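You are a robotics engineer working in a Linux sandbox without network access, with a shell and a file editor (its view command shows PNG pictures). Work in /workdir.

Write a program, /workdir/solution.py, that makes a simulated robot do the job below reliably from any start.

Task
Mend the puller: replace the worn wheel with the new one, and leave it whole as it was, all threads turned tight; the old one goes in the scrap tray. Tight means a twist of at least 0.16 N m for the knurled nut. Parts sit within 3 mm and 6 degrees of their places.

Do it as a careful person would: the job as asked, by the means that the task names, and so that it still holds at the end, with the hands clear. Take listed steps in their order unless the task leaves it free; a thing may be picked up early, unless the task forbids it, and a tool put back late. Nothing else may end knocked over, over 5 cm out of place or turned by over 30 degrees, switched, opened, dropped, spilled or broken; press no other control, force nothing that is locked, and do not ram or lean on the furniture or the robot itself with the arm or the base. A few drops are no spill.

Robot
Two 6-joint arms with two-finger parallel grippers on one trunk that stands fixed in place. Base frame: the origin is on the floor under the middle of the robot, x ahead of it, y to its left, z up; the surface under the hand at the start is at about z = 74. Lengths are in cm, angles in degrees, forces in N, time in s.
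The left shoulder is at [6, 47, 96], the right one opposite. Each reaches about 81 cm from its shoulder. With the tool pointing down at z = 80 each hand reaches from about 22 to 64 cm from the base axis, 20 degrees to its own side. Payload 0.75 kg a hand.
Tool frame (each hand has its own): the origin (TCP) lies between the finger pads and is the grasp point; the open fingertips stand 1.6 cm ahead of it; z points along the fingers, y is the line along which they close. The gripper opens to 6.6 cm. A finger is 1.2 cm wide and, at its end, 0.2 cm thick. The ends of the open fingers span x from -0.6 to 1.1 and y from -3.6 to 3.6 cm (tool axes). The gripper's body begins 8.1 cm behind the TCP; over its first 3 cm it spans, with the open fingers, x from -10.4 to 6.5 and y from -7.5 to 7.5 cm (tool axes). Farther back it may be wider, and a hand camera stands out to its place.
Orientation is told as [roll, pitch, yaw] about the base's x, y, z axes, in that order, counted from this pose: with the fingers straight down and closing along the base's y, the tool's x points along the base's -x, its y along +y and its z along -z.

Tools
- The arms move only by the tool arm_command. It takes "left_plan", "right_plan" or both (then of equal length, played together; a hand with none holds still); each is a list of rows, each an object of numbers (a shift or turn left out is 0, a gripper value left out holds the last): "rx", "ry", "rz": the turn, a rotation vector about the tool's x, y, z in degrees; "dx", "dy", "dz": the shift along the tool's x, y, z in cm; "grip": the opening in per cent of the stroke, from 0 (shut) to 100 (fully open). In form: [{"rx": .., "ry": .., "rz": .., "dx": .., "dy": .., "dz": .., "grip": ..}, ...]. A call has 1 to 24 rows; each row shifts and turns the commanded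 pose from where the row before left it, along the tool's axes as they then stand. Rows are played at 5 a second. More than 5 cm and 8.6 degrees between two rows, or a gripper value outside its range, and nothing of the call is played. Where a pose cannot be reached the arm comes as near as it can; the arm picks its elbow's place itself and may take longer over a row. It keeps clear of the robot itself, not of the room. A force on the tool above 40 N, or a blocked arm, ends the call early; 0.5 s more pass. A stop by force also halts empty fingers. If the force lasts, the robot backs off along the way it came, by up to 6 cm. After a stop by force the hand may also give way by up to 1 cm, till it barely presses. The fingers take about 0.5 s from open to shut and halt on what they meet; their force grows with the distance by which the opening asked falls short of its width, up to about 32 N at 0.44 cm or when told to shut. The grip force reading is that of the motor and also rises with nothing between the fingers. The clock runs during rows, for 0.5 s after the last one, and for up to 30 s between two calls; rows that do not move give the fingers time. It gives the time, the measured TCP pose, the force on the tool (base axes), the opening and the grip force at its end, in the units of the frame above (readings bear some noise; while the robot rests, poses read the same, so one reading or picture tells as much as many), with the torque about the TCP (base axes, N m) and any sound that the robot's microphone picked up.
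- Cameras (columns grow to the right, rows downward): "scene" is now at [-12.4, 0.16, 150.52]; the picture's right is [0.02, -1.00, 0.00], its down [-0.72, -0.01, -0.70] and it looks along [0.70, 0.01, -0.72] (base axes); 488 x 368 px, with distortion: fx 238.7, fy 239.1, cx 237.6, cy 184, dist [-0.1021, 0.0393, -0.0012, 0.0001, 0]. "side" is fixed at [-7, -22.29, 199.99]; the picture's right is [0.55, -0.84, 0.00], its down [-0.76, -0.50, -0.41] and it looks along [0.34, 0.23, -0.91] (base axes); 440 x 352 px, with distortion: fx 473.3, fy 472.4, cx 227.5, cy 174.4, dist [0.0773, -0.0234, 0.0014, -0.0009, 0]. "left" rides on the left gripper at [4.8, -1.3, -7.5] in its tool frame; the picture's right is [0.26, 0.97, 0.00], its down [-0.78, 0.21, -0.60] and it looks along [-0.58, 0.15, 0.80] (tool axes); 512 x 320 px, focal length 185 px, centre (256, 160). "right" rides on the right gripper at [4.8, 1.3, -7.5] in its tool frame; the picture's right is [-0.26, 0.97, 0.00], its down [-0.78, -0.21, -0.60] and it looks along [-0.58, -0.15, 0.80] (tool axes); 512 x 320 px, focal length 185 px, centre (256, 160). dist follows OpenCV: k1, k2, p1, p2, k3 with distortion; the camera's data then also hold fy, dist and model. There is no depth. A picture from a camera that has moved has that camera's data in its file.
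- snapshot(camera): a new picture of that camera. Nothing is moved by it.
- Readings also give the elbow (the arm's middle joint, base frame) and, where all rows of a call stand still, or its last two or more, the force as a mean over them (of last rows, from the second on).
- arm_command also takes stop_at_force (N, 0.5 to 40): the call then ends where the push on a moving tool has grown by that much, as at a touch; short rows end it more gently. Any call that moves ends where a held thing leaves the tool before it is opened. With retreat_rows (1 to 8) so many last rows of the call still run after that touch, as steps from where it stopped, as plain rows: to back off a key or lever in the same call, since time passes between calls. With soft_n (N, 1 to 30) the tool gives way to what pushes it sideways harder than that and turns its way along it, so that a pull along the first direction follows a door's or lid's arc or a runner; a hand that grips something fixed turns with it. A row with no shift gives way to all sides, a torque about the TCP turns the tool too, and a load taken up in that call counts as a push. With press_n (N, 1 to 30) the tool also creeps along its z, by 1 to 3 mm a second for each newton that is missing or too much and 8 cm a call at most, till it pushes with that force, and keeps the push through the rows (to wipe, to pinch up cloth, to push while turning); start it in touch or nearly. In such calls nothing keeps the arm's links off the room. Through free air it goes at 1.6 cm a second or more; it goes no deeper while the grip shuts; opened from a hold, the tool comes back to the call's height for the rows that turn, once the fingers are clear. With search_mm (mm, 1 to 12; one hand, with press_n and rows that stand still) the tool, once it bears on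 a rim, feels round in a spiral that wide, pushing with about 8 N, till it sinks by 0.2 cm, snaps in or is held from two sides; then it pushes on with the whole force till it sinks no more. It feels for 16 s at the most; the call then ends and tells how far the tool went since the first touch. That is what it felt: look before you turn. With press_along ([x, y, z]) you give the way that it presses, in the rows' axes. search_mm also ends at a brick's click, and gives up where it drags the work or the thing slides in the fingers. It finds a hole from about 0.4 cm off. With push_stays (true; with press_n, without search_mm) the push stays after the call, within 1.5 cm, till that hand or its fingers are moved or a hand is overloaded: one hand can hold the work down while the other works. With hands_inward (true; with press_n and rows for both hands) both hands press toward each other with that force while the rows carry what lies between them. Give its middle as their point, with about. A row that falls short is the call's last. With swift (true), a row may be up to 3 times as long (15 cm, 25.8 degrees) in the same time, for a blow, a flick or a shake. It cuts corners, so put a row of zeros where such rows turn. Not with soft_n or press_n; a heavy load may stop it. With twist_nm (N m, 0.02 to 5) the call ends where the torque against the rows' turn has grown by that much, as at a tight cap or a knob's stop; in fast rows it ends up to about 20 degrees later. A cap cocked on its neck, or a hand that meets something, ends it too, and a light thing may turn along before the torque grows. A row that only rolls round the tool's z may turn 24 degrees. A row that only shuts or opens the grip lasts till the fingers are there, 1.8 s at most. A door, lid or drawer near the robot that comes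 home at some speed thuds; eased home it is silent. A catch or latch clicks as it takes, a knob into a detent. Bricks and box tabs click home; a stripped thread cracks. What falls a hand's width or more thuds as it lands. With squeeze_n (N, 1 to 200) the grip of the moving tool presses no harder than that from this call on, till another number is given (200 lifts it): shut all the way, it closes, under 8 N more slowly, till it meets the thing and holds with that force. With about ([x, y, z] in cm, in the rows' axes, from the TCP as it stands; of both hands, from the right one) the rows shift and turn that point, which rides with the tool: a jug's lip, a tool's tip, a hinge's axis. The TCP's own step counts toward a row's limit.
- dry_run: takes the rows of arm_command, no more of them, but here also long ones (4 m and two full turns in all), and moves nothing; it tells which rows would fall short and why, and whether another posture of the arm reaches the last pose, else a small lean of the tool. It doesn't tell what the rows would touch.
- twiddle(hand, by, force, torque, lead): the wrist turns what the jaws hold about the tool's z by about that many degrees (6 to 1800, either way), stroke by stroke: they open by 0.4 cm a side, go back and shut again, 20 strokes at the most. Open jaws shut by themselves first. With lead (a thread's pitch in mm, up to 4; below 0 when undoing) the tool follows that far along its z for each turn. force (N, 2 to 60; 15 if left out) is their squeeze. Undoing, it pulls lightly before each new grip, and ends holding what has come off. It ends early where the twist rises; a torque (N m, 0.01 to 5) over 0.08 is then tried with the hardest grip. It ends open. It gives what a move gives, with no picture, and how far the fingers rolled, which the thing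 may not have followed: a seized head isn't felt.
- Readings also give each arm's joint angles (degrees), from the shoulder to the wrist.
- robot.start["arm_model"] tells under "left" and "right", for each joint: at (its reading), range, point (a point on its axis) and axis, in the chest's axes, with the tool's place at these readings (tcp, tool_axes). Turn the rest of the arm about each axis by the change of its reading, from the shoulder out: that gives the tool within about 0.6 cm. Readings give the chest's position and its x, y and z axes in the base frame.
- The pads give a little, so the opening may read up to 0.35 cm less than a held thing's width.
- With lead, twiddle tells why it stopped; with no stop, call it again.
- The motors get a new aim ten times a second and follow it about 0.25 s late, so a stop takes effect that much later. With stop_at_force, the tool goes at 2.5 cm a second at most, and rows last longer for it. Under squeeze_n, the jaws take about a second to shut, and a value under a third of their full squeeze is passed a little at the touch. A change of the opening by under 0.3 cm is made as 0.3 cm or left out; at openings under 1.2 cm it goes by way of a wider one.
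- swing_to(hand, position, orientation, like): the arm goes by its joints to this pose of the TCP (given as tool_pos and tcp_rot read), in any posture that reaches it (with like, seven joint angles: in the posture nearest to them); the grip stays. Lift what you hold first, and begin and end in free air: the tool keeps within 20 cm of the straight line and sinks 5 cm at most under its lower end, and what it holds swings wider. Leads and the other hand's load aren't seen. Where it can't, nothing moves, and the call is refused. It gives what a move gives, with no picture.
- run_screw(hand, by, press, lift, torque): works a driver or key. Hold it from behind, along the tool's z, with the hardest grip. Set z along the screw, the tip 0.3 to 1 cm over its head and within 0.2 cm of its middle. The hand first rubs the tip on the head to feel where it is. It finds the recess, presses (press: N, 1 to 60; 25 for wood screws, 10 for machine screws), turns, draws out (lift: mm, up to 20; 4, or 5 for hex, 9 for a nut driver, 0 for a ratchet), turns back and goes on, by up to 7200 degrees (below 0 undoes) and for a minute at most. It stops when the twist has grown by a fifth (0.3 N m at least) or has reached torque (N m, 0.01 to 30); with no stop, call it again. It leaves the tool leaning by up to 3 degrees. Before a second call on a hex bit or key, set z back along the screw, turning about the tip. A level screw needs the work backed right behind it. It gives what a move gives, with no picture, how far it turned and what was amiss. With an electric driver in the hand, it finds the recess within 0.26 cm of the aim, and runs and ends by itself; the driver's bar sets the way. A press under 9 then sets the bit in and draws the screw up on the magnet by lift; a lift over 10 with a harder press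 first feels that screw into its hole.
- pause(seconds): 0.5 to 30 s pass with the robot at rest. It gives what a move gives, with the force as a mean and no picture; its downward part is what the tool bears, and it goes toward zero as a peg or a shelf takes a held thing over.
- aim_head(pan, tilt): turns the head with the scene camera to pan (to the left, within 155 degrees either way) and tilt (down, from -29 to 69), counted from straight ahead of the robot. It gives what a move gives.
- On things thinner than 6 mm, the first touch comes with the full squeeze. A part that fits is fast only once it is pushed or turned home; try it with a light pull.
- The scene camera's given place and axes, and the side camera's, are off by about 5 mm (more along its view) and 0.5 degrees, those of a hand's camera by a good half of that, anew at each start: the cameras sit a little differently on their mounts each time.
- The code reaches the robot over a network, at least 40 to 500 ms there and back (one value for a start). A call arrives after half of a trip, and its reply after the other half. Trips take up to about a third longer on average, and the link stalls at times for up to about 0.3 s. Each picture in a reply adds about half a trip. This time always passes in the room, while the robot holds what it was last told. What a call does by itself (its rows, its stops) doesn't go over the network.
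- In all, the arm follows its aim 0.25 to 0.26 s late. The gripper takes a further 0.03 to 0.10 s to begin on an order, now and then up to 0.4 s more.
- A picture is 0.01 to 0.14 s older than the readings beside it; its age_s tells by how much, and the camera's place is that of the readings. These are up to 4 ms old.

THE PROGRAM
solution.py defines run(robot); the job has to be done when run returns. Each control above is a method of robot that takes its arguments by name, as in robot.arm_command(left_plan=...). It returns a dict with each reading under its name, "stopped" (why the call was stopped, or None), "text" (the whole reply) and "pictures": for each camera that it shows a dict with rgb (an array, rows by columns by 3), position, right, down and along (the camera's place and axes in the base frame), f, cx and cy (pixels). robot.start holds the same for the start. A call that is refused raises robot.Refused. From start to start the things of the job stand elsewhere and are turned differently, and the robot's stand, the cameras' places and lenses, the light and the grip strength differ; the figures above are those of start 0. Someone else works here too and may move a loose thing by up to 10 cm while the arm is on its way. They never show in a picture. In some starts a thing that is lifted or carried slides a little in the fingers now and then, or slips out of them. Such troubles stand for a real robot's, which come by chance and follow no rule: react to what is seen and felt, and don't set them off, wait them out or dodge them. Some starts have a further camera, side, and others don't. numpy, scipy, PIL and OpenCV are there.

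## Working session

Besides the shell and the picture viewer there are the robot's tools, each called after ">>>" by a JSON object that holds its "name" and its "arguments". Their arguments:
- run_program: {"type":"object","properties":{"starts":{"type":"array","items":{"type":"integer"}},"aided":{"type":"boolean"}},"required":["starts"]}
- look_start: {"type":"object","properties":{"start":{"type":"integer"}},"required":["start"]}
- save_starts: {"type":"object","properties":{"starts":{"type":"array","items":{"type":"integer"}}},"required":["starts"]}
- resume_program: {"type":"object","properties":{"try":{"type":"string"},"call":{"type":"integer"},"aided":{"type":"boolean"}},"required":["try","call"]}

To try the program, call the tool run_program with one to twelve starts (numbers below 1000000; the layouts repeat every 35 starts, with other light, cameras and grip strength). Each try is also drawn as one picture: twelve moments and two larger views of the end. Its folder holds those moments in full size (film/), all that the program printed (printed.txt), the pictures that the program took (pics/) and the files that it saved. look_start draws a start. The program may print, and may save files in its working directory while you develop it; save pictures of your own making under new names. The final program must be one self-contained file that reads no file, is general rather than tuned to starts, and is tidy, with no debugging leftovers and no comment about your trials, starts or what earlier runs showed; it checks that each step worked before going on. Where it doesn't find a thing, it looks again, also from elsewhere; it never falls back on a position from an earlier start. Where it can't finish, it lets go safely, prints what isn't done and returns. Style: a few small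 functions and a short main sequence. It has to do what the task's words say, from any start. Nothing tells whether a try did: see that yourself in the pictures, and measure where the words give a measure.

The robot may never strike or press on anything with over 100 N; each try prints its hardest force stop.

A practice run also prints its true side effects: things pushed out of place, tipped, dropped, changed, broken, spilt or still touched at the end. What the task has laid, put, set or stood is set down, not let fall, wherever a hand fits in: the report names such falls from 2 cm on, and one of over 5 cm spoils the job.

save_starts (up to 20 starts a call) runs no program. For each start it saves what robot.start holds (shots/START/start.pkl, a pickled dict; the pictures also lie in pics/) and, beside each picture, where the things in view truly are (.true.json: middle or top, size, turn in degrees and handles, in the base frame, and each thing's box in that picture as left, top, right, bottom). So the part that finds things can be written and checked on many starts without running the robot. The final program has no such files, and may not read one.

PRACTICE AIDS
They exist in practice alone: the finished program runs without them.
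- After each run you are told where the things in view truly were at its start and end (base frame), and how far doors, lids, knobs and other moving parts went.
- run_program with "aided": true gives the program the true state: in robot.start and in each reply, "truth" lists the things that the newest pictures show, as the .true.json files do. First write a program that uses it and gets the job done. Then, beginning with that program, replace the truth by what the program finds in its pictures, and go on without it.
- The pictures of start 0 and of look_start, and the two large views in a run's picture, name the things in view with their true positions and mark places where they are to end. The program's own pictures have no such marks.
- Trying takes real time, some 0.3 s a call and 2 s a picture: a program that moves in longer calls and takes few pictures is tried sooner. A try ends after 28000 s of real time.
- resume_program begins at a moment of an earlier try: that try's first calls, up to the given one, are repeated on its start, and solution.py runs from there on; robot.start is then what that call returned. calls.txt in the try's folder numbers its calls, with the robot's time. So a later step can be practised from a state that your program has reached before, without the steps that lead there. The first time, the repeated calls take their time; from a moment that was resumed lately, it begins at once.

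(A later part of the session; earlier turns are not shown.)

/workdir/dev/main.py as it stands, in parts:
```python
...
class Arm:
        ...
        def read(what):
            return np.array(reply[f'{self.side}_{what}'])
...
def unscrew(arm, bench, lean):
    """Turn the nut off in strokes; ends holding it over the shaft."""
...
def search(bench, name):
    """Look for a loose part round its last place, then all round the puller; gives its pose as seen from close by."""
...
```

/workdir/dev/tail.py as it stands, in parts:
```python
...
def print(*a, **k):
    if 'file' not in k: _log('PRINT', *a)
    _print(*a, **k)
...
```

>>> {"name": "run_program", "arguments": {"starts": [179,181,182,183,184,185,186,187,188,189,190,191], "aided": true}}

```text
start 179: the program ran to its end; ended at 546 s after 333 calls; force stops 0; side effects: none; picture: runs/065_start179/film.png
truly, at the start (base frame, cm): wheel middle [45.2, 6.8, 75.1], turned 50.0 degrees; wheel middle [43.5, -9.5, 83.1], turned -90.0 degrees; toothed pulley middle [43.5, -9.5, 85.2], turned -90.0 degrees; knurled nut middle [43.5, -9.5, 87.3], turned -90.0 degrees; worn wheel middle [43.5, -9.5, 78.5], turned -90.0 degrees; scrap tray top [44.5, -24.7, 74.4], turned -90.0 degrees; binding thread cone middle [33.5, -39.2, 82.4], turned -40.0 degrees; binding thread cone middle [46.0, -39.2, 82.4], turned 10.0 degrees; scrap tray middle [44.5, -24.7, 75.5], turned -90.0 degrees; binding thread cone middle [58.5, -39.2, 82.4], turned -90.0 degrees; square post middle [55.0, -49.7, 86.6], turned -90.0 degrees; square post middle [61.0, -49.7, 86.6], turned -90.0 degrees; post holder middle [58.0, -49.7, 75.6], turned 0.0 degrees; puller leaflet middle [69.9, -9.6, 87.3], turned -87.0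 degrees
truly, at the end (base frame, cm): wheel middle [43.5, -9.5, 78.5], turned 11.0 degrees; spacer sleeve middle [43.5, -9.5, 80.8], turned -86.0 degrees; wheel middle [43.5, -9.5, 83.1], turned -118.0 degrees; toothed pulley middle [43.5, -9.5, 85.2], turned -120.0 degrees; knurled nut middle [43.5, -9.5, 87.3], turned 53.0 degrees; worn wheel middle [44.7, -24.2, 75.5], turned -104.0 degrees; scrap tray top [44.7, -24.6, 74.4], turned -90.0 degrees; binding thread cone middle [33.5, -39.2, 82.4], turned -40.0 degrees; binding thread cone middle [46.0, -39.2, 82.4], turned 10.0 degrees; scrap tray middle [44.7, -24.6, 75.5], turned -90.0 degrees; square post middle [55.0, -49.7, 86.6], turned -90.0 degrees; binding thread cone middle [58.5, -39.2, 82.4], turned -90.0 degrees; square post middle [61.0, -49.7, 86.6], turned -90.0 degrees
Setback: the sleeve slipped out of the fingers.
The puller is mended and the worn wheel lies in the scrap tray.

start 181: the program ran to its end; ended at 527 s after 317 calls; force stops 0; side effects: none; picture: runs/065_start181/film.png
truly, at the start (base frame, cm): wheel middle [36.1, 16.1, 75.1], turned -113.0 degrees; wheel middle [48.5, 10.5, 83.1], turned -90.0 degrees; toothed pulley middle [48.5, 10.5, 85.2], turned -90.0 degrees; knurled nut middle [48.5, 10.5, 87.3], turned -90.0 degrees; worn wheel middle [48.5, 10.5, 78.5], turned -90.0 degrees; scrap tray top [49.5, -4.7, 74.4], turned -90.0 degrees; binding thread cone middle [38.5, -19.2, 82.4], turned -40.0 degrees; binding thread cone middle [51.0, -19.2, 82.4], turned 10.0 degrees; scrap tray middle [49.5, -4.7, 75.5], turned -90.0 degrees; square post middle [60.0, -29.7, 86.6], turned -90.0 degrees; binding thread cone middle [63.5, -19.2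, 82.4], turned -90.0 degrees; square post middle [66.0, -29.7, 86.6], turned -90.0 degrees
truly, at the end (base frame, cm): wheel middle [48.5, 10.5, 78.5], turned -18.0 degrees; spacer sleeve middle [48.6, 10.5, 80.8], turned -99.0 degrees; wheel middle [48.5, 10.5, 83.1], turned -90.0 degrees; toothed pulley middle [48.5, 10.5, 85.2], turned -96.0 degrees; knurled nut middle [48.5, 10.5, 87.4], turned 152.0 degrees; worn wheel middle [49.0, -3.6, 75.5], turned -36.0 degrees; scrap tray top [49.3, -4.0, 74.4], turned -90.0 degrees; binding thread cone middle [38.5, -19.2, 82.4], turned -40.0 degrees; thread guide bar middle [37.0, -48.2, 75.8], turned -90.0 degrees; binding thread cone middle [51.0, -19.2, 82.4], turned 10.0 degrees; bar rest middle [37.0, -48.2, 74.7], turned -90.0 degrees; square post middle [60.0, -29.7, 86.6], turned -90.0 degrees
truly, parts that move: door lever turns from 0 (shut) to 40 (open) degrees: -0 at the start, -0 to -0 on the way, -0 at the end
The puller is mended and the worn wheel lies in the scrap tray.

start 182: the program ran to its end; ended at 269 s after 126 calls; force stops 0; side effects: none; picture: runs/065_start182/film.png
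truly, at the start (base frame, cm): wheel middle [37.9, 14.4, 75.1], turned -30.0 degrees; wheel middle [38.5, 0.5, 83.1], turned -90.0 degrees; toothed pulley middle [38.5, 0.5, 85.2], turned -90.0 degrees; knurled nut middle [38.5, 0.5, 87.3], turned -90.0 degrees; worn wheel middle [38.5, 0.5, 78.5], turned -90.0 degrees; scrap tray top [39.5, -14.7, 74.4], turned -90.0 degrees; binding thread cone middle [28.5, -29.2, 82.4], turned -40.0 degrees; binding thread cone middle [41.0, -29.2, 82.4], turned 10.0 degrees; scrap tray middle [39.5, -14.7, 75.5], turned -90.0 degrees; binding thread cone middle [53.5, -29.2, 82.4], turned -90.0 degrees; square post middle [50.0, -39.7, 86.6], turned -90.0 degrees
truly, at the end (base frame, cm): wheel middle [37.9, 14.4, 75.1], turned -30.0 degrees; spacer sleeve middle [38.5, 0.5, 80.8], turned -90.0 degrees; wheel middle [38.5, 0.5, 83.1], turned -90.0 degrees; toothed pulley middle [38.5, 0.5, 85.2], turned -90.0 degrees; knurled nut middle [9.7, -13.6, 5.6], turned 59.0 degrees; worn wheel middle [38.5, 0.5, 78.5], turned -90.0 degrees; scrap tray top [39.5, -14.7, 74.4], turned -90.0 degrees; binding thread cone middle [28.5, -29.2, 82.4], turned -40.0 degrees; binding thread cone middle [41.0, -29.2, 82.4], turned 10.0 degrees; square post middle [50.0, -39.7, 86.6], turned -90.0 degrees; square post middle [56.0, -39.7, 86.6], turned -90.0 degrees; binding thread cone middle [53.5, -29.2, 82.4], turned -90.0 degrees; scrap tray middle [39.5, -14.7, 75.5], turned -90.0 degrees; thread guide bar middle [27.0, -58.2, 75.8], turned -90.0 degrees; bar rest middle [27.0, -58.2, 74.7], turned -90.0 degrees; post holder middle [53.0, -39.7, 75.6], turned 0.0 degrees
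Setback: the nut slipped out of the fingers.
Stopped: the nut is not to be found. Not done: remove the nut, remove the pulley, remove the wheel, remove the sleeve, remove the worn wheel, install the new wheel, install the sleeve, install the wheel, install the pulley, install the nut

start 183: the program ran to its end; ended at 643 s after 345 calls; force stops 0; side effects: none; picture: runs/065_start183/film.png
truly, at the start (base frame, cm): wheel middle [45.7, 12.6, 75.1], turned 56.0 degrees; wheel middle [38.5, 0.5, 83.1], turned -90.0 degrees; toothed pulley middle [38.5, 0.5, 85.2], turned -90.0 degrees; knurled nut middle [38.5, 0.5, 87.3], turned -90.0 degrees; worn wheel middle [38.5, 0.5, 78.5], turned -90.0 degrees; scrap tray top [39.5, -14.7, 74.4], turned -90.0 degrees; binding thread cone middle [28.5, -29.2, 82.4], turned -40.0 degrees; binding thread cone middle [41.0, -29.2, 82.4], turned 10.0 degrees; scrap tray middle [39.5, -14.7, 75.5], turned -90.0 degrees; binding thread cone middle [53.5, -29.2, 82.4], turned -90.0 degrees; square post middle [50.0, -39.7, 86.6], turned -90.0 degrees; square post middle [56.0, -39.7, 86.6], turned -90.0 degrees; puller leaflet middle [67.5, -1.1, 87.3], turned -92.0 degrees; post holder middle [53.0, -39.7, 75.6], turned 0.0 degrees
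truly, at the end (base frame, cm): wheel middle [38.5, 0.5, 78.5], turned 58.0 degrees; spacer sleeve middle [38.5, 0.5, 80.8], turned -85.0 degrees; wheel middle [38.5, 0.5, 83.1], turned -83.0 degrees; toothed pulley middle [38.5, 0.5, 85.2], turned -117.0 degrees; knurled nut middle [38.5, 0.5, 87.4], turned 63.0 degrees; worn wheel middle [40.1, -14.6, 75.5], turned -125.0 degrees; scrap tray top [39.6, -14.7, 74.4], turned -90.0 degrees; binding thread cone middle [28.5, -29.2, 82.4], turned -40.0 degrees; binding thread cone middle [41.0, -29.2, 82.4], turned 10.0 degrees; square post middle [50.0, -39.7, 86.6], turned -90.0 degrees; square post middle [56.0, -39.7, 86.6], turned -90.0 degrees; binding thread cone middle [53.5, -29.2, 82.4], turned -90.0 degrees; scrap tray middle [39.6, -14.7, 75.5], turned -90.0 degrees; thread guide bar middle [27.0, -58.2, 75.8], turned -90.0 degrees; bar rest middle [27.0, -58.2, 74.7], turned -90.0 degrees; post holder middle [53.0, -39.7, 75.6], turned 0.0 degrees
truly, parts that move: door lever turns from 0 (shut) to 40 (open) degrees: -0 at the start, -0 to -0 on the way, -0 at the end
The puller is mended and the worn wheel lies in the scrap tray.

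start 184: the program ran to its end; ended at 593 s after 327 calls; force stops 0; side effects: none; picture: runs/065_start184/film.png
truly, at the start (base frame, cm): wheel middle [31.9, 17.9, 75.1], turned -58.0 degrees; wheel middle [43.5, 5.5, 83.1], turned -90.0 degrees; toothed pulley middle [43.5, 5.5, 85.2], turned -90.0 degrees; knurled nut middle [43.5, 5.5, 87.3], turned -90.0 degrees; worn wheel middle [43.5, 5.5, 78.5], turned -90.0 degrees; scrap tray top [44.5, -9.7, 74.4], turned -90.0 degrees; binding thread cone middle [33.5, -24.2, 82.4], turned -40.0 degrees; binding thread cone middle [46.0, -24.2, 82.4], turned 10.0 degrees; scrap tray middle [44.5, -9.7, 75.5], turned -90.0 degrees; puller leaflet middle [69.2, 4.1, 87.3], turned -95.0 degrees; binding thread cone middle [58.5, -24.2, 82.4], turned -90.0 degrees; square post middle [55.0, -34.7, 86.6], turned -90.0 degrees
truly, at the end (base frame, cm): wheel middle [43.5, 5.5, 78.5], turned -27.0 degrees; spacer sleeve middle [43.5, 5.5, 80.8], turned -77.0 degrees; wheel middle [43.5, 5.5, 83.1], turned -90.0 degrees; toothed pulley middle [43.5, 5.5, 85.2], turned -90.0 degrees; knurled nut middle [43.5, 5.5, 87.4], turned 147.0 degrees; worn wheel middle [44.6, -9.8, 75.5], turned -147.0 degrees; scrap tray top [44.7, -9.5, 74.4], turned -90.0 degrees; binding thread cone middle [33.5, -24.2, 82.4], turned -40.0 degrees; binding thread cone middle [46.0, -24.2, 82.4], turned 10.0 degrees; square post middle [55.0, -34.7, 86.6], turned -90.0 degrees; thread guide bar middle [32.0, -53.2, 75.8], turned -90.0 degrees; bar rest middle [32.0, -53.2, 74.7], turned -90.0 degrees; square post middle [61.0, -34.7, 86.6], turned -90.0 degrees; binding thread cone middle [58.5, -24.2, 82.4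], turned -90.0 degrees; thread stand foot middle [45.0, -53.2, 79.7], turned -90.0 degrees
truly, parts that move: door lever turns from 0 (shut) to 40 (open) degrees: -0 at the start, -0 to -0 on the way, -0 at the end
The puller is mended and the worn wheel lies in the scrap tray.

start 185: the program ran to its end; ended at 633 s after 368 calls; force stops 1, the hardest at 40 N; side effects: none; picture: runs/065_start185/film.png
truly, at the start (base frame, cm): wheel middle [28.1, 17.2, 75.1], turned -82.0 degrees; wheel middle [33.9, 27.6, 83.1], turned -45.0 degrees; toothed pulley middle [33.9, 27.6, 85.2], turned -45.0 degrees; knurled nut middle [33.9, 27.6, 87.3], turned -45.0 degrees; worn wheel middle [33.9, 27.6, 78.5], turned -45.0 degrees; scrap tray top [45.4, 17.5, 74.4], turned -45.0 degrees; puller leaflet middle [54.3, 46.2, 87.3], turned -40.0 degrees; door lever middle [28.5, 79.6, 102.1], turned to -0.0 degrees (shut 0.0, open 40.0)
truly, at the end (base frame, cm): wheel middle [33.9, 27.6, 78.5], turned -57.0 degrees; spacer sleeve middle [33.9, 27.6, 80.8], turned -34.0 degrees; wheel middle [33.9, 27.6, 83.1], turned 21.0 degrees; toothed pulley middle [33.9, 27.5, 85.2], turned -46.0 degrees; knurled nut middle [33.9, 27.6, 87.3], turned 77.0 degrees; worn wheel middle [46.6, 18.8, 75.5], turned -43.0 degrees; scrap tray top [46.4, 18.0, 74.4], turned -42.0 degrees; puller leaflet middle [54.3, 46.2, 87.3], turned -40.0 degrees; scrap tray middle [46.4, 18.0, 75.5], turned -42.0 degrees
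truly, parts that move: door lever turns from 0 (shut) to 40 (open) degrees: -0 at the start, -0 to -0 on the way, -0 at the end
Setback: the left arm was held up on its way.
Setback: the left arm was held up on its way.
Setback: the left arm was held up on its way.
The puller is mended and the worn wheel lies in the scrap tray.

start 186: the program ran to its end; ended at 633 s after 358 calls; force stops 0; side effects: none; picture: runs/065_start186/film.png
truly, at the start (base frame, cm): wheel middle [32.2, 20.7, 75.1], turned -82.0 degrees; wheel middle [43.5, 5.5, 83.1], turned -90.0 degrees; toothed pulley middle [43.5, 5.5, 85.2], turned -90.0 degrees; knurled nut middle [43.5, 5.5, 87.3], turned -90.0 degrees; worn wheel middle [43.5, 5.5, 78.5], turned -90.0 degrees; scrap tray top [44.5, -9.7, 74.4], turned -90.0 degrees; binding thread cone middle [33.5, -24.2, 82.4], turned -40.0 degrees; binding thread cone middle [46.0, -24.2, 82.4], turned 10.0 degrees; scrap tray middle [44.5, -9.7, 75.5], turned -90.0 degrees; puller leaflet middle [64.5, 4.6, 87.3], turned -95.0 degrees; binding thread cone middle [58.5, -24.2, 82.4], turned -90.0 degrees
truly, at the end (base frame, cm): wheel middle [43.5, 5.5, 78.5], turned -141.0 degrees; spacer sleeve middle [43.5, 5.5, 80.8], turned -58.0 degrees; wheel middle [43.5, 5.5, 83.1], turned -105.0 degrees; toothed pulley middle [43.5, 5.5, 85.2], turned -81.0 degrees; knurled nut middle [43.5, 5.5, 87.3], turned 48.0 degrees; worn wheel middle [44.4, -9.5, 75.5], turned -146.0 degrees; scrap tray top [44.7, -9.6, 74.4], turned -90.0 degrees; binding thread cone middle [33.5, -24.2, 82.4], turned -40.0 degrees; binding thread cone middle [46.0, -24.2, 82.4], turned 10.0 degrees; square post middle [55.0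, -34.7, 86.6], turned -90.0 degrees; thread guide bar middle [32.0, -53.2, 75.8], turned -90.0 degrees; bar rest middle [32.0, -53.2, 74.7], turned -90.0 degrees; square post middle [61.0, -34.7, 86.6], turned -90.0 degrees; binding thread cone middle [58.5, -24.2, 82.4], turned -90.0 degrees; thread stand foot middle [45.0, -53.2, 79.7], turned -90.0 degrees
Setback: the sleeve slipped out of the fingers.
The puller is mended and the worn wheel lies in the scrap tray.

start 187: the program ran to its end; ended at 556 s after 334 calls; force stops 0; side effects: none; picture: runs/065_start187/film.png
truly, at the start (base frame, cm): wheel middle [31.7, 20.0, 75.1], turned -45.0 degrees; wheel middle [43.5, 5.5, 83.1], turned -90.0 degrees; toothed pulley middle [43.5, 5.5, 85.2], turned -90.0 degrees; knurled nut middle [43.5, 5.5, 87.3], turned -90.0 degrees; worn wheel middle [43.5, 5.5, 78.5], turned -90.0 degrees; scrap tray top [44.5, -9.7, 74.4], turned -90.0 degrees; binding thread cone middle [33.5, -24.2, 82.4], turned -40.0 degrees; binding thread cone middle [46.0, -24.2, 82.4], turned 10.0 degrees; scrap tray middle [44.5, -9.7, 75.5], turned -90.0 degrees; binding thread cone middle [58.5, -24.2, 82.4], turned -90.0 degrees; square post middle [55.0, -34.7, 86.6], turned -90.0 degrees
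truly, at the end (base frame, cm): wheel middle [43.5, 5.5, 78.5], turned -17.0 degrees; spacer sleeve middle [43.5, 5.5, 80.8], turned -95.0 degrees; wheel middle [43.5, 5.5, 83.1], turned -105.0 degrees; toothed pulley middle [43.5, 5.5, 85.2], turned -74.0 degrees; knurled nut middle [43.5, 5.5, 87.4], turned 155.0 degrees; worn wheel middle [44.9, -9.7, 75.5], turned -162.0 degrees; scrap tray top [44.6, -9.7, 74.4], turned -90.0 degrees; binding thread cone middle [33.5, -24.2, 82.4], turned -40.0 degrees; binding thread cone middle [46.0, -24.2, 82.4], turned 10.0 degrees; square post middle [55.0, -34.7, 86.6], turned -90.0 degrees; thread guide bar middle [32.0, -53.2, 75.8], turned -90.0 degrees; bar rest middle [32.0, -53.2, 74.7], turned -90.0 degrees; square post middle [61.0, -34.7, 86.6], turned -90.0 degrees; binding thread cone middle [58.5, -24.2, 82.4], turned -90.0 degrees; thread stand foot middle [45.0, -53.2, 79.7], turned -90.0 degrees
Setback: the wheel slipped out of the fingers.
The puller is mended and the worn wheel lies in the scrap tray.

start 188: the program ran to its end; ended at 535 s after 329 calls; force stops 0; side effects: none; picture: runs/065_start188/film.png
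truly, at the start (base frame, cm): wheel middle [45.3, 13.3, 75.1], turned -21.0 degrees; wheel middle [38.5, 0.5, 83.1], turned -90.0 degrees; toothed pulley middle [38.5, 0.5, 85.2], turned -90.0 degrees; knurled nut middle [38.5, 0.5, 87.3], turned -90.0 degrees; worn wheel middle [38.5, 0.5, 78.5], turned -90.0 degrees; scrap tray top [39.5, -14.7, 74.4], turned -90.0 degrees; binding thread cone middle [28.5, -29.2, 82.4], turned -40.0 degrees; binding thread cone middle [41.0, -29.2, 82.4], turned 10.0 degrees; scrap tray middle [39.5, -14.7, 75.5], turned -90.0 degrees; binding thread cone middle [53.5, -29.2, 82.4], turned -90.0 degrees; square post middle [50.0, -39.7, 86.6], turned -90.0 degrees; square post middle [56.0, -39.7, 86.6], turned -90.0 degrees
truly, at the end (base frame, cm): wheel middle [38.5, 0.5, 78.5], turned -18.0 degrees; spacer sleeve middle [38.5, 0.5, 80.8], turned -104.0 degrees; wheel middle [38.5, 0.5, 83.1], turned -88.0 degrees; toothed pulley middle [38.5, 0.5, 85.2], turned -74.0 degrees; knurled nut middle [38.5, 0.5, 87.3], turned -85.0 degrees; worn wheel middle [40.3, -14.5, 75.5], turned -116.0 degrees; scrap tray top [39.7, -14.5, 74.4], turned -90.0 degrees; binding thread cone middle [28.5, -29.2, 82.4], turned -40.0 degrees; binding thread cone middle [41.0, -29.2, 82.4], turned 10.0 degrees; square post middle [50.0, -39.7, 86.6], turned -90.0 degrees; square post middle [56.0, -39.7, 86.6], turned -90.0 degrees; binding thread cone middle [53.5, -29.2, 82.4], turned -90.0 degrees; thread guide bar middle [27.0, -58.2, 75.8], turned -90.0 degrees; scrap tray middle [39.7, -14.5, 75.5], turned -90.0 degrees; bar rest middle [27.0, -58.2, 74.7], turned -90.0 degrees; post holder middle [53.0, -39.7, 75.6], turned 0.0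 degrees
The puller is mended and the worn wheel lies in the scrap tray.

start 189: the program ran to its end; ended at 292 s after 130 calls; force stops 0; side effects: puller nut on the floor; picture: runs/065_start189/film.png
truly, at the start (base frame, cm): wheel middle [38.0, 18.4, 75.1], turned 82.0 degrees; spacer sleeve middle [43.5, 5.5, 80.8], turned -90.0 degrees; wheel middle [43.5, 5.5, 83.1], turned -90.0 degrees; toothed pulley middle [43.5, 5.5, 85.2], turned -90.0 degrees; knurled nut middle [43.5, 5.5, 87.3], turned -90.0 degrees; worn wheel middle [43.5, 5.5, 78.5], turned -90.0 degrees; scrap tray top [44.5, -9.7, 74.4], turned -90.0 degrees; binding thread cone middle [33.5, -24.2, 82.4], turned -40.0 degrees; binding thread cone middle [46.0, -24.2, 82.4], turned 10.0 degrees; scrap tray middle [44.5, -9.7, 75.5], turned -90.0 degrees; binding thread cone middle [58.5, -24.2, 82.4], turned -90.0 degrees; square post middle [55.0, -34.7, 86.6], turned -90.0 degrees; square post middle [61.0, -34.7, 86.6], turned -90.0 degrees; puller leaflet middle [71.1, 4.9, 87.3], turned -93.0 degrees
truly, at the end (base frame, cm): wheel middle [38.0, 18.4, 75.1], turned 82.0 degrees; spacer sleeve middle [43.5, 5.5, 80.8], turned -90.0 degrees; wheel middle [43.5, 5.5, 83.1], turned -90.0 degrees; toothed pulley middle [43.5, 5.5, 85.2], turned -90.0 degrees; knurled nut middle [-156.5, 180.8, 1.0], turned 26.0 degrees; worn wheel middle [43.5, 5.5, 78.5], turned -90.0 degrees; scrap tray top [44.5, -9.7, 74.4], turned -90.0 degrees; binding thread cone middle [33.5, -24.2, 82.4], turned -40.0 degrees; binding thread cone middle [46.0, -24.2, 82.4], turned 10.0 degrees; square post middle [55.0, -34.7, 86.6], turned -90.0 degrees; thread guide bar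 middle [32.0, -53.2, 75.8], turned -90.0 degrees; bar rest middle [32.0, -53.2, 74.7], turned -90.0 degrees; square post middle [61.0, -34.7, 86.6], turned -90.0 degrees; binding thread cone middle [58.5, -24.2, 82.4], turned -90.0 degrees; thread stand foot middle [45.0, -53.2, 79.7], turned -90.0 degrees
truly, parts that move: door lever turns from 0 (shut) to 40 (open) degrees: -0 at the start, -0 to -0 on the way, -0 at the end
Setback: the nut slipped out of the fingers.
Stopped: the nut is not to be found. Not done: remove the nut, remove the pulley, remove the wheel, remove the sleeve, remove the worn wheel, install the new wheel, install the sleeve, install the wheel, install the pulley, install the nut

start 190: the program ran to its end; ended at 599 s after 342 calls; force stops 0; side effects: none; picture: runs/065_start190/film.png
truly, at the start (base frame, cm): wheel middle [32.1, 18.7, 75.1], turned -45.0 degrees; wheel middle [43.5, 5.5, 83.1], turned -90.0 degrees; toothed pulley middle [43.5, 5.5, 85.2], turned -90.0 degrees; knurled nut middle [43.5, 5.5, 87.3], turned -90.0 degrees; worn wheel middle [43.5, 5.5, 78.5], turned -90.0 degrees; scrap tray top [44.5, -9.7, 74.4], turned -90.0 degrees; binding thread cone middle [33.5, -24.2, 82.4], turned -40.0 degrees; binding thread cone middle [46.0, -24.2, 82.4], turned 10.0 degrees; scrap tray middle [44.5, -9.7, 75.5], turned -90.0 degrees; binding thread cone middle [58.5, -24.2, 82.4], turned -90.0 degrees; square post middle [55.0, -34.7, 86.6], turned -90.0 degrees; puller leaflet middle [65.8, 6.8, 87.3], turned -91.0 degrees
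truly, at the end (base frame, cm): wheel middle [43.5, 5.5, 78.5], turned -102.0 degrees; spacer sleeve middle [43.5, 5.5, 80.8], turned 167.0 degrees; wheel middle [43.5, 5.5, 83.1], turned -103.0 degrees; toothed pulley middle [43.5, 5.5, 85.2], turned -89.0 degrees; knurled nut middle [43.5, 5.5, 87.4], turned 142.0 degrees; worn wheel middle [44.7, -9.6, 75.5], turned -125.0 degrees; scrap tray top [44.6, -9.6, 74.4], turned -90.0 degrees; binding thread cone middle [33.5, -24.2, 82.4], turned -40.0 degrees; binding thread cone middle [46.0, -24.2, 82.4], turned 10.0 degrees; square post middle [55.0, -34.7, 86.6], turned -90.0 degrees; thread guide bar middle [32.0, -53.2, 75.8], turned -90.0 degrees; square post middle [61.0, -34.7, 86.6], turned -90.0 degrees; bar rest middle [32.0, -53.2, 74.7], turned -90.0 degrees; binding thread cone middle [58.5, -24.2, 82.4], turned -90.0 degrees; thread stand foot middle [45.0, -53.2, 79.7], turned -90.0 degrees
truly, parts that move: door lever turns from 0 (shut) to 40 (open) degrees: -0 at the start, -0 to -0 on the way, -0 at the end
Setback: the sleeve is not where it was.
The puller is mended and the worn wheel lies in the scrap tray.

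start 191: the program ran to its end; ended at 574 s after 340 calls; force stops 0; side effects: none; picture: runs/065_start191/film.png
truly, at the start (base frame, cm): wheel middle [30.5, 1.8, 75.1], turned 163.0 degrees; spacer sleeve middle [43.5, 10.5, 80.8], turned -90.0 degrees; wheel middle [43.5, 10.5, 83.1], turned -90.0 degrees; toothed pulley middle [43.5, 10.5, 85.2], turned -90.0 degrees; knurled nut middle [43.5, 10.5, 87.3], turned -90.0 degrees; worn wheel middle [43.5, 10.5, 78.5], turned -90.0 degrees; scrap tray top [44.5, -4.7, 74.4], turned -90.0 degrees; binding thread cone middle [33.5, -19.2, 82.4], turned -40.0 degrees; binding thread cone middle [46.0, -19.2, 82.4], turned 10.0 degrees; scrap tray middle [44.5, -4.7, 75.5], turned -90.0 degrees; binding thread cone middle [58.5, -19.2, 82.4], turned -90.0 degrees; square post middle [55.0, -29.7, 86.6], turned -90.0 degrees
truly, at the end (base frame, cm): wheel middle [43.6, 10.5, 78.5], turned 167.0 degrees; spacer sleeve middle [43.5, 10.5, 80.8], turned 177.0 degrees; wheel middle [43.5, 10.5, 83.1], turned -99.0 degrees; toothed pulley middle [43.5, 10.5, 85.2], turned -92.0 degrees; knurled nut middle [43.5, 10.5, 87.4], turned 135.0 degrees; worn wheel middle [44.9, -4.4, 75.5], turned -19.0 degrees; scrap tray top [44.5, -4.6, 74.4], turned -90.0 degrees; binding thread cone middle [33.5, -19.2, 82.4], turned -40.0 degrees; binding thread cone middle [46.0, -19.2, 82.4], turned 10.0 degrees; square post middle [55.0, -29.7, 86.6], turned -90.0 degrees; thread guide bar middle [32.0, -48.2, 75.8], turned -90.0 degrees; bar rest middle [32.0, -48.2, 74.7], turned -90.0 degrees; square post middle [61.0, -29.7, 86.6], turned -90.0 degrees; thread stand foot middle [45.0, -48.2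, 79.7], turned -90.0 degrees; binding thread cone middle [58.5, -19.2, 82.4], turned -90.0 degrees
truly, parts that move: door lever turns from 0 (shut) to 40 (open) degrees: -0 at the start, -0 to -0 on the way, -0 at the end
Setback: the nut slipped out of the fingers.
Setback: the nut did not catch the thread.
The puller is mended and the worn wheel lies in the scrap tray.
```

```bash
cd /workdir && for s in 182 189; do echo == $s; grep -v "fit_part\|match" runs/065_start$s/log.txt | grep -B14 -A5 "Setback" | cut -c1-200; done; echo == 185;  grep -v "fit_part\|match" runs/065_start185/log.txt | grep -B5 -A1 "Setback" | cut -c1-230
```

```text
== 182
 51   97    roll -297 [0.11, 0.12, -0.05] [4.2, -4.8, -3.2] j6 139.6 z 89.4
 52  101    push -7 rose 0.12 at [ 0.11  0.1  15.38] F [-3.8  7.  -9. ]
 53  102    grip 100 6.6 0.2
 54  105    roll 310 [0.1, 0.07, 0.01] [6.8, -10.5, 0.8] j6 -154.5 z 89.42
 55  106    l move [ 0.    0.   15.22] miss [-0.09  0.16 -0.02] 0.5 F [ 7.7 -9.1  1.5] w 6.60
 57  108    grip 0 3.64 33.3
 58  112    roll -297 [-0.08, -0.26, -0.07] [6.8, -7.8, -2.4] j6 139.4 z 89.57
 59  116    push -7 rose 0.13 at [ 0.11  0.14 15.56] F [ -1.3   2.4 -12.3]
 60  118    grip 100 6.6 0.1
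 61  121    roll 309 [-0.15, -0.03, -0.01] [0.6, 0.9, -2.0] j6 -154.1 z 89.71
 62  122    l move [ 0.    0.   15.37] miss [-0.07  0.03  0.07] 0.1 F [-0.7  2.3 -0.5] w 6.60
 64  124    grip 0 3.64 32.2
 65  127    roll -297 [0.0, -0.13, -0.01] [3.2, -3.7, 0.3] j6 139.8 z 89.77
 66  131    !! ['heard: thud', 'stopped in row 14 (left hand): the held thing left the tool; the commanded pose is now the measured one']
 66  131 PRINT Setback: the nut slipped out of the fingers.
 66  131 == recover  nut
 67  132    !! ['heard: thud']
 67  132    grip 100 6.6 0.0
 68  133    l move [-0.03 -0.   21.97] miss [-0.09  0.14 -0.65] 1.1 F [ 0.3 -0.2 -3.2] w 6.60
 70  140    l move [-3.53  5.05 22.54] miss [ 0.04 -0.12  0.31] 0.8 F [ 5.1 -7.5  1.1] w 6.60
== 189
 58  122    push -7 rose 0.25 at [ 0.06  0.21 15.54] F [ -3.7   4.6 -15.2]
 59  124    grip 100 6.58 0.0
 60  128    roll 310 [0.1, 0.12, 0.0] [0.9, -0.7, -2.0] j6 -154.1 z 90.32
 61  129    l move [ 0.    0.   15.37] miss [-0.14 -0.14 -0.05] 0.7 F [ 5.3 -6.9  1.5] w 6.58
 63  132    grip 0 3.65 29.9
 64  135    roll -294 [-0.06, -0.34, -0.04] [-0.2, 0.5, -0.4] j6 139.4 z 89.77
 65  139    push -7 rose 0.49 at [ 0.05  0.11 15.92] F [ 0.9  0.1 -6.7]
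 66  142    push 4 rose 0.03 at [ 0.12  0.02 15.95] F [ 5.1 -5.3  7. ]
 67  144    grip 100 6.61 0.1
 68  147    roll 310 [0.13, 0.12, 0.01] [3.0, -4.2, 1.8] j6 -154.7 z 90.42
 69  148    l move [ 0.    0.   15.52] miss [ 0.01 -0.01  0.02] 0.3 F [ 0.8 -0.5  1.9] w 6.61
 71  151    grip 0 3.65 30.0
 72  154    !! ['heard: thud', 'stopped in row 9 (left hand): the held thing left the tool; the commanded pose is now the measured one']
 72  154    roll -294 [0.06, -0.03, 0.01] [-1.0, -0.1, -0.2] j6 44.5 z 89.95
 72  154 PRINT Setback: the nut slipped out of the fingers.
 72  154 == recover  nut
 73  156    !! ['heard: thud']
 73  156    grip 100 6.61 0.0
 74  157    l move [-0.04 -0.01 18.62] miss [ 0.05 -0.03 -0.24] 0.4 F [-2.3  1.3 -3.7] w 6.61
 75  160    l move [-4.11  4.59 22.54] miss [-0.02  0.05  0.13] 0.2 F [ 6.  -7.   0.6] w 6.61
== 185
151  268 == pick_up left  new wheel 30 90
153  275    l move [-10.54 -13.8   11.9 ] miss [0.11 0.02 0.1 ] 1.1 F [-0.5 -1.5  1.9] w 6.60
155  277    l move [ -7.67 -12.18   5.84] miss [0.22 0.12 0.11] 0.3 F [ 0.4 -1.3  2.6] w 6.60
157  278    !! ["left hand out of reach, approached as far as the arm can: row 2 (row 2: the arm would meet the robot's body; short by 0.4 cm and 0.0 degrees)"]
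157  278    l move [ -6.79 -11.41   3.67] miss [-0.41 -0.43  1.1 ] 0.4 F [-1.1 -1.   2.3] w 6.60
157  278 PRINT Setback: the left arm was held up on its way.
157  278 == recover  new wheel
--
163  290 == pick_up left  new wheel 30 90
164  297    l move [-10.54 -13.97  11.9 ] miss [-0.05  0.08  0.11] 0.2 F [ 0.6 -0.8  1.7] w 6.60
166  299    l move [ -7.66 -12.16   5.84] miss [ 0.09 -0.07 -0.  ] 0.2 F [-0.3 -1.6  2.1] w 6.60
168  300    !! ["left hand out of reach, approached as far as the arm can: row 2 (row 2: the arm would meet the robot's body; short by 0.4 cm and 0.0 degrees)"]
168  300    l move [ -6.83 -11.39   3.67] miss [-0.43 -0.44  1.08] 0.2 F [-0.8 -1.1  2.1] w 6.60
168  300 PRINT Setback: the left arm was held up on its way.
168  300 == recover  new wheel
--
236  407    l move [ 0.08 -0.15  7.14] miss [-0.05 -0.07  0.38] 0.5 F [-13.    8.3  23.1] w 3.12
237  408    !! ['stopped in row 1 (left hand): the force on the tool passed its limit at 40 N (the readings are from after the stop); the commanded pose is now the measured one']
237  408    grip 100 5.83 0.1
238  410    !! ['stopped in row 5 (left hand): the held thing left the tool; the commanded pose is now the measured one']
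238  410    l move [-1.01  7.86 16.27] miss [ 0.59 -4.95 -3.34] 0.4 F [-1.2  0.6  0.2] w 4.30
238  410 PRINT Setback: the left arm was held up on its way.
238  410 == recover  sleeve
```

```bash
cd /workdir && cat > dev/t94.py <<'E'
import re,glob,numpy as np
for f in sorted(glob.glob('/workdir/runs/*/log.txt')):
    run=f.split('/')[-2]
    L=open(f).read().split('\n')
    if any('DROP' in l for l in L) or (L and L[0].split() and int(L[0].split()[0])>3): continue
    ctx='';last=None;tg=None;g=None
    for i,l in enumerate(L):
        m=re.search(r'== (\w+) (.*)',l)
        if m: ctx=m[1]
        m=re.search(r'move \[(.*?)\] miss',l)
        if m: last=np.array(m[1].split(),float)
        if re.search(r'grip 0 ',l) and g!=0: tg=int(l.split()[1])
        m=re.search(r'grip (\d+) ',l)
        if m: g=int(m[1])
        m=re.search(r'the (.*) slipped out',l)
        if m:
            t=int(l.split()[1]); rest='\n'.join(L[i:])
            end='LOST' if f'the {m[1]} is not to be found' in rest else ''
            nxt=re.search(r'== (search|turn_up|unscrew|take_off|put_on|pick_up|start_nut|tighten)',rest)
            print(run[:3],run[9:],m[1],ctx,'held',t-tg if tg else None,'from',last.round(0) if last is not None else None,nxt and nxt[1],end)
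E
python3 dev/t94.py
```

```text
022 3 worn wheel take_off held 5 from [-0. -0.  7.] take_off 
022 3 nut tighten held 4 from [ 0.  0. 15.] tighten 
022 4 new wheel put_on held 4 from [ 2. 16.  5.] search 
022 5 sleeve lay_down held 10 from [-0.  0. 18.] search 
025 24 wheel take_off held 4 from [-0.  0. 12.] take_off 
025 24 sleeve lay_down held 8 from [-0.  0. 18.] search 
025 27 nut lay_down held 12 from [-0. -0. 19.] search LOST
025 32 nut unscrew held 4 from [-0.  0. 15.] unscrew LOST
028 10 wheel put_on held 4 from [  5. -22.   5.] search 
028 17 sleeve take_off held 5 from [-0.  0.  9.] take_off 
028 17 pulley put_on held 4 from [-12.  -0.   5.] search 
028 18 sleeve put_on held 4 from [-12.  -1.   5.] search 
029 10 wheel put_on held 42 from [-1. -0. 11.] pick_up 
029 23 worn wheel take_off held 4 from [-0. -0.  7.] take_off 
029 33 nut unscrew held 2 from [ 0.  0. 16.] search LOST
030 39 wheel take_off held 7 from [-0. -0. 11.] take_off 
030 43 pulley pick_up held 2 from [-10.   8.   2.] search 
030 43 nut pick_up held 2 from [-1. 15.  2.] search 
032 47 sleeve take_off held 4 from [-0.  0.  9.] take_off 
032 49 nut unscrew held 11 from [ 0.  0. 15.] unscrew 
032 49 pulley take_off held 3 from [-0.  0. 14.] take_off 
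042 64 sleeve put_on held 2 from [-10.   3.   5.] search 
043 62 nut lay_down held 15 from [ 0. -0. 20.] search 
043 69 sleeve put_on held 4 from [-13. -17.   5.] search 
045 102 nut start_nut held 50 from [ 0. -0. 16.] None 
045 70 pulley put_on held 3 from [-10.   6.   5.] search 
045 71 wheel lay_down held 11 from [ 0. -0. 18.] search 
045 77 pulley put_on held 3 from [ 8. 11.  5.] search 
045 79 pulley put_on held 4 from [ 0. 12.  5.] search 
046 102 nut unscrew held 7 from [-0. -0. 15.] unscrew 
046 67 nut unscrew held 6 from [-0.  0. 15.] unscrew 
047 97 pulley put_on held 4 from [-13.  11.   5.] search 
052 118 pulley put_on held 3 from [-11.   8.   5.] search 
052 118 nut start_nut held 4 from [-3. 16.  5.] search 
052 121 sleeve lay_down held 8 from [-0.  0. 18.] search 
054 131 wheel lay_down held 9 from [-0.  0. 18.] search 
054 131 worn wheel take_off held 3 from [-0. -0.  7.] take_off 
054 135 pulley take_off held 4 from [ 0.  0. 14.] take_off 
054 136 pulley take_off held 4 from [-0. -0. 14.] take_off 
054 136 sleeve lay_down held 7 from [-0. -0. 18.] search 
054 140 pulley take_off held 4 from [-0.  0. 14.] take_off 
061 157 nut lay_down held 13 from [-0. -0. 21.] search 
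061 159 sleeve pick_up held 3 from [-10.   4.   2.] search 
061 159 sleeve put_on held 4 from [-15.  -0.   6.] search 
061 165 wheel take_off held 4 from [-0.  0. 11.] take_off 
064 173 nut lay_down held 16 from [ 0.  0. 20.] search 
064 178 nut unscrew held 8 from [ 0.  0. 15.] unscrew 
065 179 sleeve take_off held 4 from [-0. -0.  9.] take_off 
065 182 nut unscrew held 7 from [ 0.  0. 15.] search LOST
065 186 sleeve pick_up held 2 from [-13. -15.   2.] search 
065 187 wheel lay_down held 10 from [-0.  0. 18.] search 
065 189 nut unscrew held 3 from [ 0.  0. 16.] search LOST
065 191 nut lay_down held 12 from [ 0.  0. 20.] search 
```

```bash
cd /workdir && cat > dev/t95.py <<'E'
import re,glob,numpy as np
for f in sorted(glob.glob('/workdir/runs/*/log.txt')):
    run=f.split('/')[-2]
    if run[:3] not in ('054','061','064','065'): continue
    s=open(f).read()
    m=re.search(r'== unscrew(.*?)(== lay_down|PRINT)',s,re.S)
    if not m: continue
    P=re.findall(r'push (\S+) rose (\S+) at \[(.*?)\] F \[(.*?)\]',m[1])
    print(run[:3],run[9:],' '.join(('%s'%r if f=='-7' else '(%s)'%r) for f,r,a,F in P),'|',' '.join(F.split()[2] for f,r,a,F in P[-3:]),m[2][:5])
E
python3 dev/t95.py;  grep -v "fit_part\|match" runs/029_start33/log.txt | grep -B9 -A1 "Setback" | cut -c1-160 | head -14
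```

```text
054 127 0.28 0.03 0.11 0.06 0.09 0.17 4.34 | -6.5 -17.9 -4.9 == la
054 128 0.03 0.28 0.10 0.12 0.04 0.08 5.40 | -12.5 -5.5 -3. == la
054 129 0.03 0.03 0.04 0.03 0.20 0.09 0.04 5.39 | -13.1 -7.9 -4.3 == la
054 130 0.05 0.21 0.09 0.13 0.30 0.04 2.34 | -11.4 -10.9 -4.2 == la
054 131 0.05 0.31 (-0.01) 0.04 0.03 0.07 0.04 4.34 | -16. -16.3 -4.1 == la
054 133 0.15 0.03 0.10 0.03 0.04 0.06 2.37 | -12. -7. -5. == la
054 134 0.48 (-0.02) 0.05 0.03 0.02 0.14 0.06 4.39 | -11. -9.3 -4.5 == la
054 135 0.18 0.07 0.07 0.04 0.30 0.10 1.48 | -9. -8.1 -4.2 == la
054 136 0.05 0.03 0.02 0.04 0.04 0.04 0.81 (-0.62) | -13.1 -4.4 8.6 == la
054 138 0.41 (-0.03) 0.20 0.18 0.02 0.03 0.10 4.40 | -10.1 -10.7 -4.4 == la
054 139 0.03 0.12 0.05 0.05 0.06 0.03 2.73 | -10.2 -11.3 -4.7 == la
054 140 0.21 0.18 0.04 0.03 0.05 0.33 (-0.01) 5.03 | -9.7 4.3 -3.5 == la
061 154 0.04 0.04 0.08 0.17 0.03 0.05 0.24 3.30 | -8.1 -6.5 -4.5 == la
061 155 0.29 0.13 0.36 (-0.02) 0.04 0.24 0.24 0.05 2.64 | -12.8 -7.9 -5.4 == la
061 156 0.15 0.03 0.03 0.02 0.06 0.04 2.40 | -11.5 -10.2 -4.8 == la
061 157 0.21 0.04 0.04 0.03 0.17 0.14 0.45 (-0.01) 5.07 | 1.3 6.3 -3.5 == la
061 158 0.04 0.26 0.05 0.09 0.07 0.03 3.40 | -5.8 -8. -4.4 == la
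061 159 0.06 0.46 (-0.03) 0.07 0.46 (-0.03) 0.22 0.06 2.68 | -14.4 -9. -4.1 == la
061 160 0.02 0.10 0.04 0.18 0.23 0.02 0.15 2.78 | -11. -10.9 -3.6 == la
061 161 0.17 0.17 0.20 0.11 0.25 0.03 3.86 | -6.8 -0.2 -5.2 == la
061 162 0.29 0.09 0.02 0.12 0.04 0.04 4.44 | -5.7 -12.5 -4.7 == la
061 163 0.04 0.02 0.12 0.04 0.03 0.08 4.68 | -11. -12.8 0.6 == la
061 164 0.04 0.04 0.04 0.02 0.15 0.03 5.83 | -6.7 -5.4 0.1 == la
061 165 0.09 0.04 0.08 0.08 0.03 0.05 2.22 | -7.4 -12. -5.2 == la
064 166 0.12 0.11 0.25 0.05 0.09 0.01 5.75 | -8.7 -10.3 -3.8 == la
064 167 0.12 0.05 0.09 0.03 0.02 0.05 5.32 | -9.9 -10.1 -4.8 == la
064 168 0.15 0.11 0.04 0.08 0.22 0.05 2.57 | -11.3 -5.8 -2.1 == la
064 169 0.03 0.17 0.21 0.07 0.12 0.05 4.69 | -6. -7.1 -2.8 == la
064 170 0.03 0.09 0.10 0.16 0.02 0.07 2.90 | -8.9 -10.5 -4.9 == la
064 171 0.15 0.11 0.03 0.16 0.08 0.02 2.76 | -10. -11.8 -4. == la
064 173 0.30 0.07 0.02 0.02 0.02 0.39 (-0.01) 0.68 (-0.53) | 6.6 -4.3 7.6 == la
064 174 0.10 0.13 0.15 0.06 0.09 0.10 2.77 | -13.4 -12.4 -4.5 == la
064 175 0.03 0.03 0.03 0.03 0.27 0.02 5.59 | -17.2 -15.6 -4.8 == la
064 176 0.05 0.15 0.02 0.03 0.13 0.03 3.29 | 1.4 -9.2 -4.8 == la
064 177 0.08 0.02 0.01 0.18 0.05 0.04 5.09 | -9.7 -9.8 -3.4 == la
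064 178 0.15 | -6.4 PRINT
065 179 0.05 0.03 0.07 0.19 0.12 0.11 0.50 (-0.39) | -13.2 -4.9 7.8 == la
065 181 0.22 0.09 0.13 0.08 0.18 0.25 2.77 | -17.2 -13.5 -4.7 == la
065 182 0.11 0.48 (-0.02) 0.03 0.02 0.12 0.13 | -5.7 -9. -12.3 PRINT
065 183 0.02 0.38 (-0.02) 0.03 0.47 (-0.03) 0.04 0.01 0.24 4.95 | -8. -9.2 -3.8 == la
065 184 0.11 0.04 0.08 0.03 0.05 0.05 4.91 | -8.7 -8.7 -3.9 == la
065 185 0.04 0.07 0.07 0.06 0.08 0.05 0.09 2.20 | -11.8 -12.9 -5.2 == la
065 186 0.26 0.03 0.24 0.04 0.15 0.33 0.20 4.19 | -3.2 -8.5 -3.4 == la
065 187 0.13 0.27 0.09 0.11 0.04 0.21 4.11 | -10.3 -9.2 -4.8 == la
065 188 0.05 0.15 0.04 0.02 0.05 0.34 (-0.00) 0.02 4.80 | 8.5 -9.2 -3.3 == la
065 189 0.03 0.26 0.10 0.14 -0.00 0.25 0.49 (0.03) | -15.2 -6.7 7. PRINT
065 190 0.30 0.08 0.06 0.07 0.09 0.11 4.02 | -11.6 -7.7 -4.6 == la
065 191 0.08 0.03 0.02 0.19 0.09 0.02 2.90 | -10.5 -7.1 -2.2 == la
 62  135    push 4 rose -0.68 at [ 0.06  0.09 15.53] F [-0.9 -0.2  5.8]
 63  137    grip 100 6.6 0.1
 64  141    roll 310 [0.1, 0.11, 0.01] [4.3, -3.3, 2.1] j6 -154.8 z 89.19
 65  142    l move [ 0.    0.   15.52] miss [-0.06  0.11 -0.55] 0.6 F [  9.3 -11.    0.1] w 6.60
 66  143    l move [ 0.    0.   15.52] miss [-0.02  0.1  -0.28] 0.5 F [ 1.  -1.6 -3.6] w 6.60
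 67  144    l move [ 0.    0.   15.52] miss [ 0.06  0.01 -0.12] 0.1 F [  9.2 -11.6   0.8] w 6.60
 68  146    grip 0 3.66 33.0
 69  148    !! ['heard: thud', 'stopped in row 8 (left hand): the held thing left the tool; the commanded pose is now the measured one']
 69  148    roll -294 [-0.1, -0.09, 0.02] [1.4, -0.6, -0.6] j6 8.9 z 90.62
 69  148 PRINT Setback: the nut slipped out of the fingers.
 69  148 == recover  nut
```

```bash
cd /workdir && grep -v "match" runs/065_start185/log.txt | awk '$1>=212 && $1<=250' | grep -v "fit_part" | cut -c1-210
```

```text
212  371    l move [ 1.38  9.7  16.25] miss [ 0.1  -0.1   0.01] 0.8 F [ 0.9 -0.1  2.4] w 6.60
213  371    TRUE wheel [0.1 0.  3.4] tilt 0 yaw -74.0
213  371    fit9 share 0.90 [-0.11 -0.23  0.06 -0.07 -0.   -0.07 -0.03 -0.02 -0.  ]
213  371    height_on_shaft new wheel -> 3.36
213  371    plan sleeve -> (7.67,left,30,45,[35.02 27.68 79.6 ],[34.95 28.17 81.98])
213  371 == pick_up left  sleeve 30 45
215  378    l move [15.45 -2.28 11.9 ] miss [ 0.05  0.18 -0.19] 0.7 F [-0.1 -0.7  2.5] w 6.60
217  380    l move [19.21 -0.41  5.84] miss [-0.    0.12  0.  ] 0.4 F [-5.3  3.1  2.2] w 6.60
219  382    l move [20.48  0.24  3.67] miss [-0.02 -0.13  0.06] 0.3 F [-4.7  2.1  2.9] w 6.60
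220  383    l move [21.17  0.53  2.38] miss [-0.06 -0.06 -0.07] 0.3 F [-5.6  2.1  4. ] w 6.60
221  385    grip 0 3.07 32.6
222  386    l move [21.28  0.46  5.32] miss [-0.28  0.28 -0.74] 0.8 F [ 6.9 -3.5 -4.6] w 3.07
222  386 == put_on left  [34.95 28.17 81.98]
224  392    l move [-1.28  9.39 18.61] miss [-0.1  -0.2   0.37] 0.9 F [0.8 0.6 2.5] w 3.07
225  392    TRUE spacer sleeve [-1.5  9.1 17.1] tilt 1 yaw -51.0
225  392    held est [-1.3   8.75 16.66] load [0.78 0.01 2.23]
225  392    fit9 share 0.91 [ 0.12 -0.11 -0.07  0.01  0.1  -0.04 -0.01 -0.04 -0.01]
226  394    l move [ 0.05 -0.07 18.35] miss [-0.02  0.14 -0.05] 0.5 F [-4.3  2.  -0.5] w 3.07
227  394    TRUE spacer sleeve [ 0.1  0.1 16.2] tilt 1 yaw -51.0
227  394    held est [-0.03  0.14 16.5 ] load [ 0.98 -0.03  1.51]
227  394    fit9 share 0.89 [-0.17  0.36 -0.07  0.12  0.06 -0.03 -0.01  0.02 -0.05]
228  396    l move [ 0.08 -0.15 17.09] miss [ 0.11 -0.02  0.05] 0.2 F [1.3 0.8 2.7] w 3.07
229  397    l move [ 0.08 -0.15 16.24] miss [ 0.   -0.02  0.09] 0.3 F [0.7 0.9 2.6] w 3.07
230  398    grip 0 3.12 8.1
231  400    l move [ 0.08 -0.15 14.44] miss [0.05 0.   0.16] 0.2 F [ 1.  -0.4  1.2] w 3.12
232  401    l move [ 0.08 -0.15 13.14] miss [-0.07  0.05  0.03] 0.5 F [-1.3  1.4  4.6] w 3.12
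233  402    l move [ 0.08 -0.15 12.14] miss [-0.04 -0.04 -0.07] 0.6 F [-2.   1.8  4.3] w 3.12
234  404    l move [ 0.08 -0.15 10.94] miss [-0.04 -0.04 -0.08] 0.1 F [-2.8  1.4  3.4] w 3.12
235  406    l move [ 0.08 -0.15  8.34] miss [-0.08 -0.04  0.11] 0.4 F [-2.2  0.6  2.6] w 3.12
236  407    l move [ 0.08 -0.15  7.14] miss [-0.05 -0.07  0.38] 0.5 F [-13.    8.3  23.1] w 3.12
237  408    !! ['stopped in row 1 (left hand): the force on the tool passed its limit at 40 N (the readings are from after the stop); the commanded pose is now the measured one']
237  408    grip 100 5.83 0.1
238  410    !! ['stopped in row 5 (left hand): the held thing left the tool; the commanded pose is now the measured one']
238  410    l move [-1.01  7.86 16.27] miss [ 0.59 -4.95 -3.34] 0.4 F [-1.2  0.6  0.2] w 4.30
238  410 PRINT Setback: the left arm was held up on its way.
238  410 == recover  sleeve
239  411    grip 100 6.6 0.0
240  413    l move [-0.73  5.49 17.5 ] miss [-0.08 -0.02 -0.15] 0.2 F [ 0.6 -0.6 -4.2] w 6.60
241  416    l move [-4.93  3.69 22.54] miss [ 0.07  0.11 -0.18] 0.6 F [-3.3  2.9 -2.7] w 6.60
242  416    TRUE wheel [0.  0.  3.4] tilt 0 yaw -57.0
242  416    fit9 share 0.89 [ 0.01  0.51  0.    0.33 -0.01  0.56  0.01 -0.04  0.01]
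242  416    height_on_shaft sleeve -> 5.62
242  416    plan wheel -> (3.49,left,20,-30,[35.02 27.68 82.  ],[34.68 27.63 84.42])
242  416 == pick_up left  wheel 20 -30
243  419    l move [  4.14 -19.92  12.75] miss [-0.09 -0.05  0.13] 0.4 F [-0.5 -1.1  3.3] w 6.60
245  421    l move [  4.13 -22.26   6.17] miss [ 0.11  0.11 -0.06] 0.3 F [-3.4  4.6  1.7] w 6.60
247  423    l move [  4.14 -23.11   3.82] miss [ 0.02  0.   -0.04] 0.3 F [-3.3  4.   2.9] w 6.60
248  424    l move [  4.18 -23.62   2.42] miss [-0.03 -0.03  0.04] 0.4 F [-4.1  4.1  2.8] w 6.60
249  426    grip 0 5.4 33.0
250  427    l move [  4.24 -23.73   5.47] miss [-0.16  0.26 -0.73] 1.1 F [ 2.6 -1.9 -5.2] w 5.38
250  427 == put_on left  [34.68 27.63 84.42]
```

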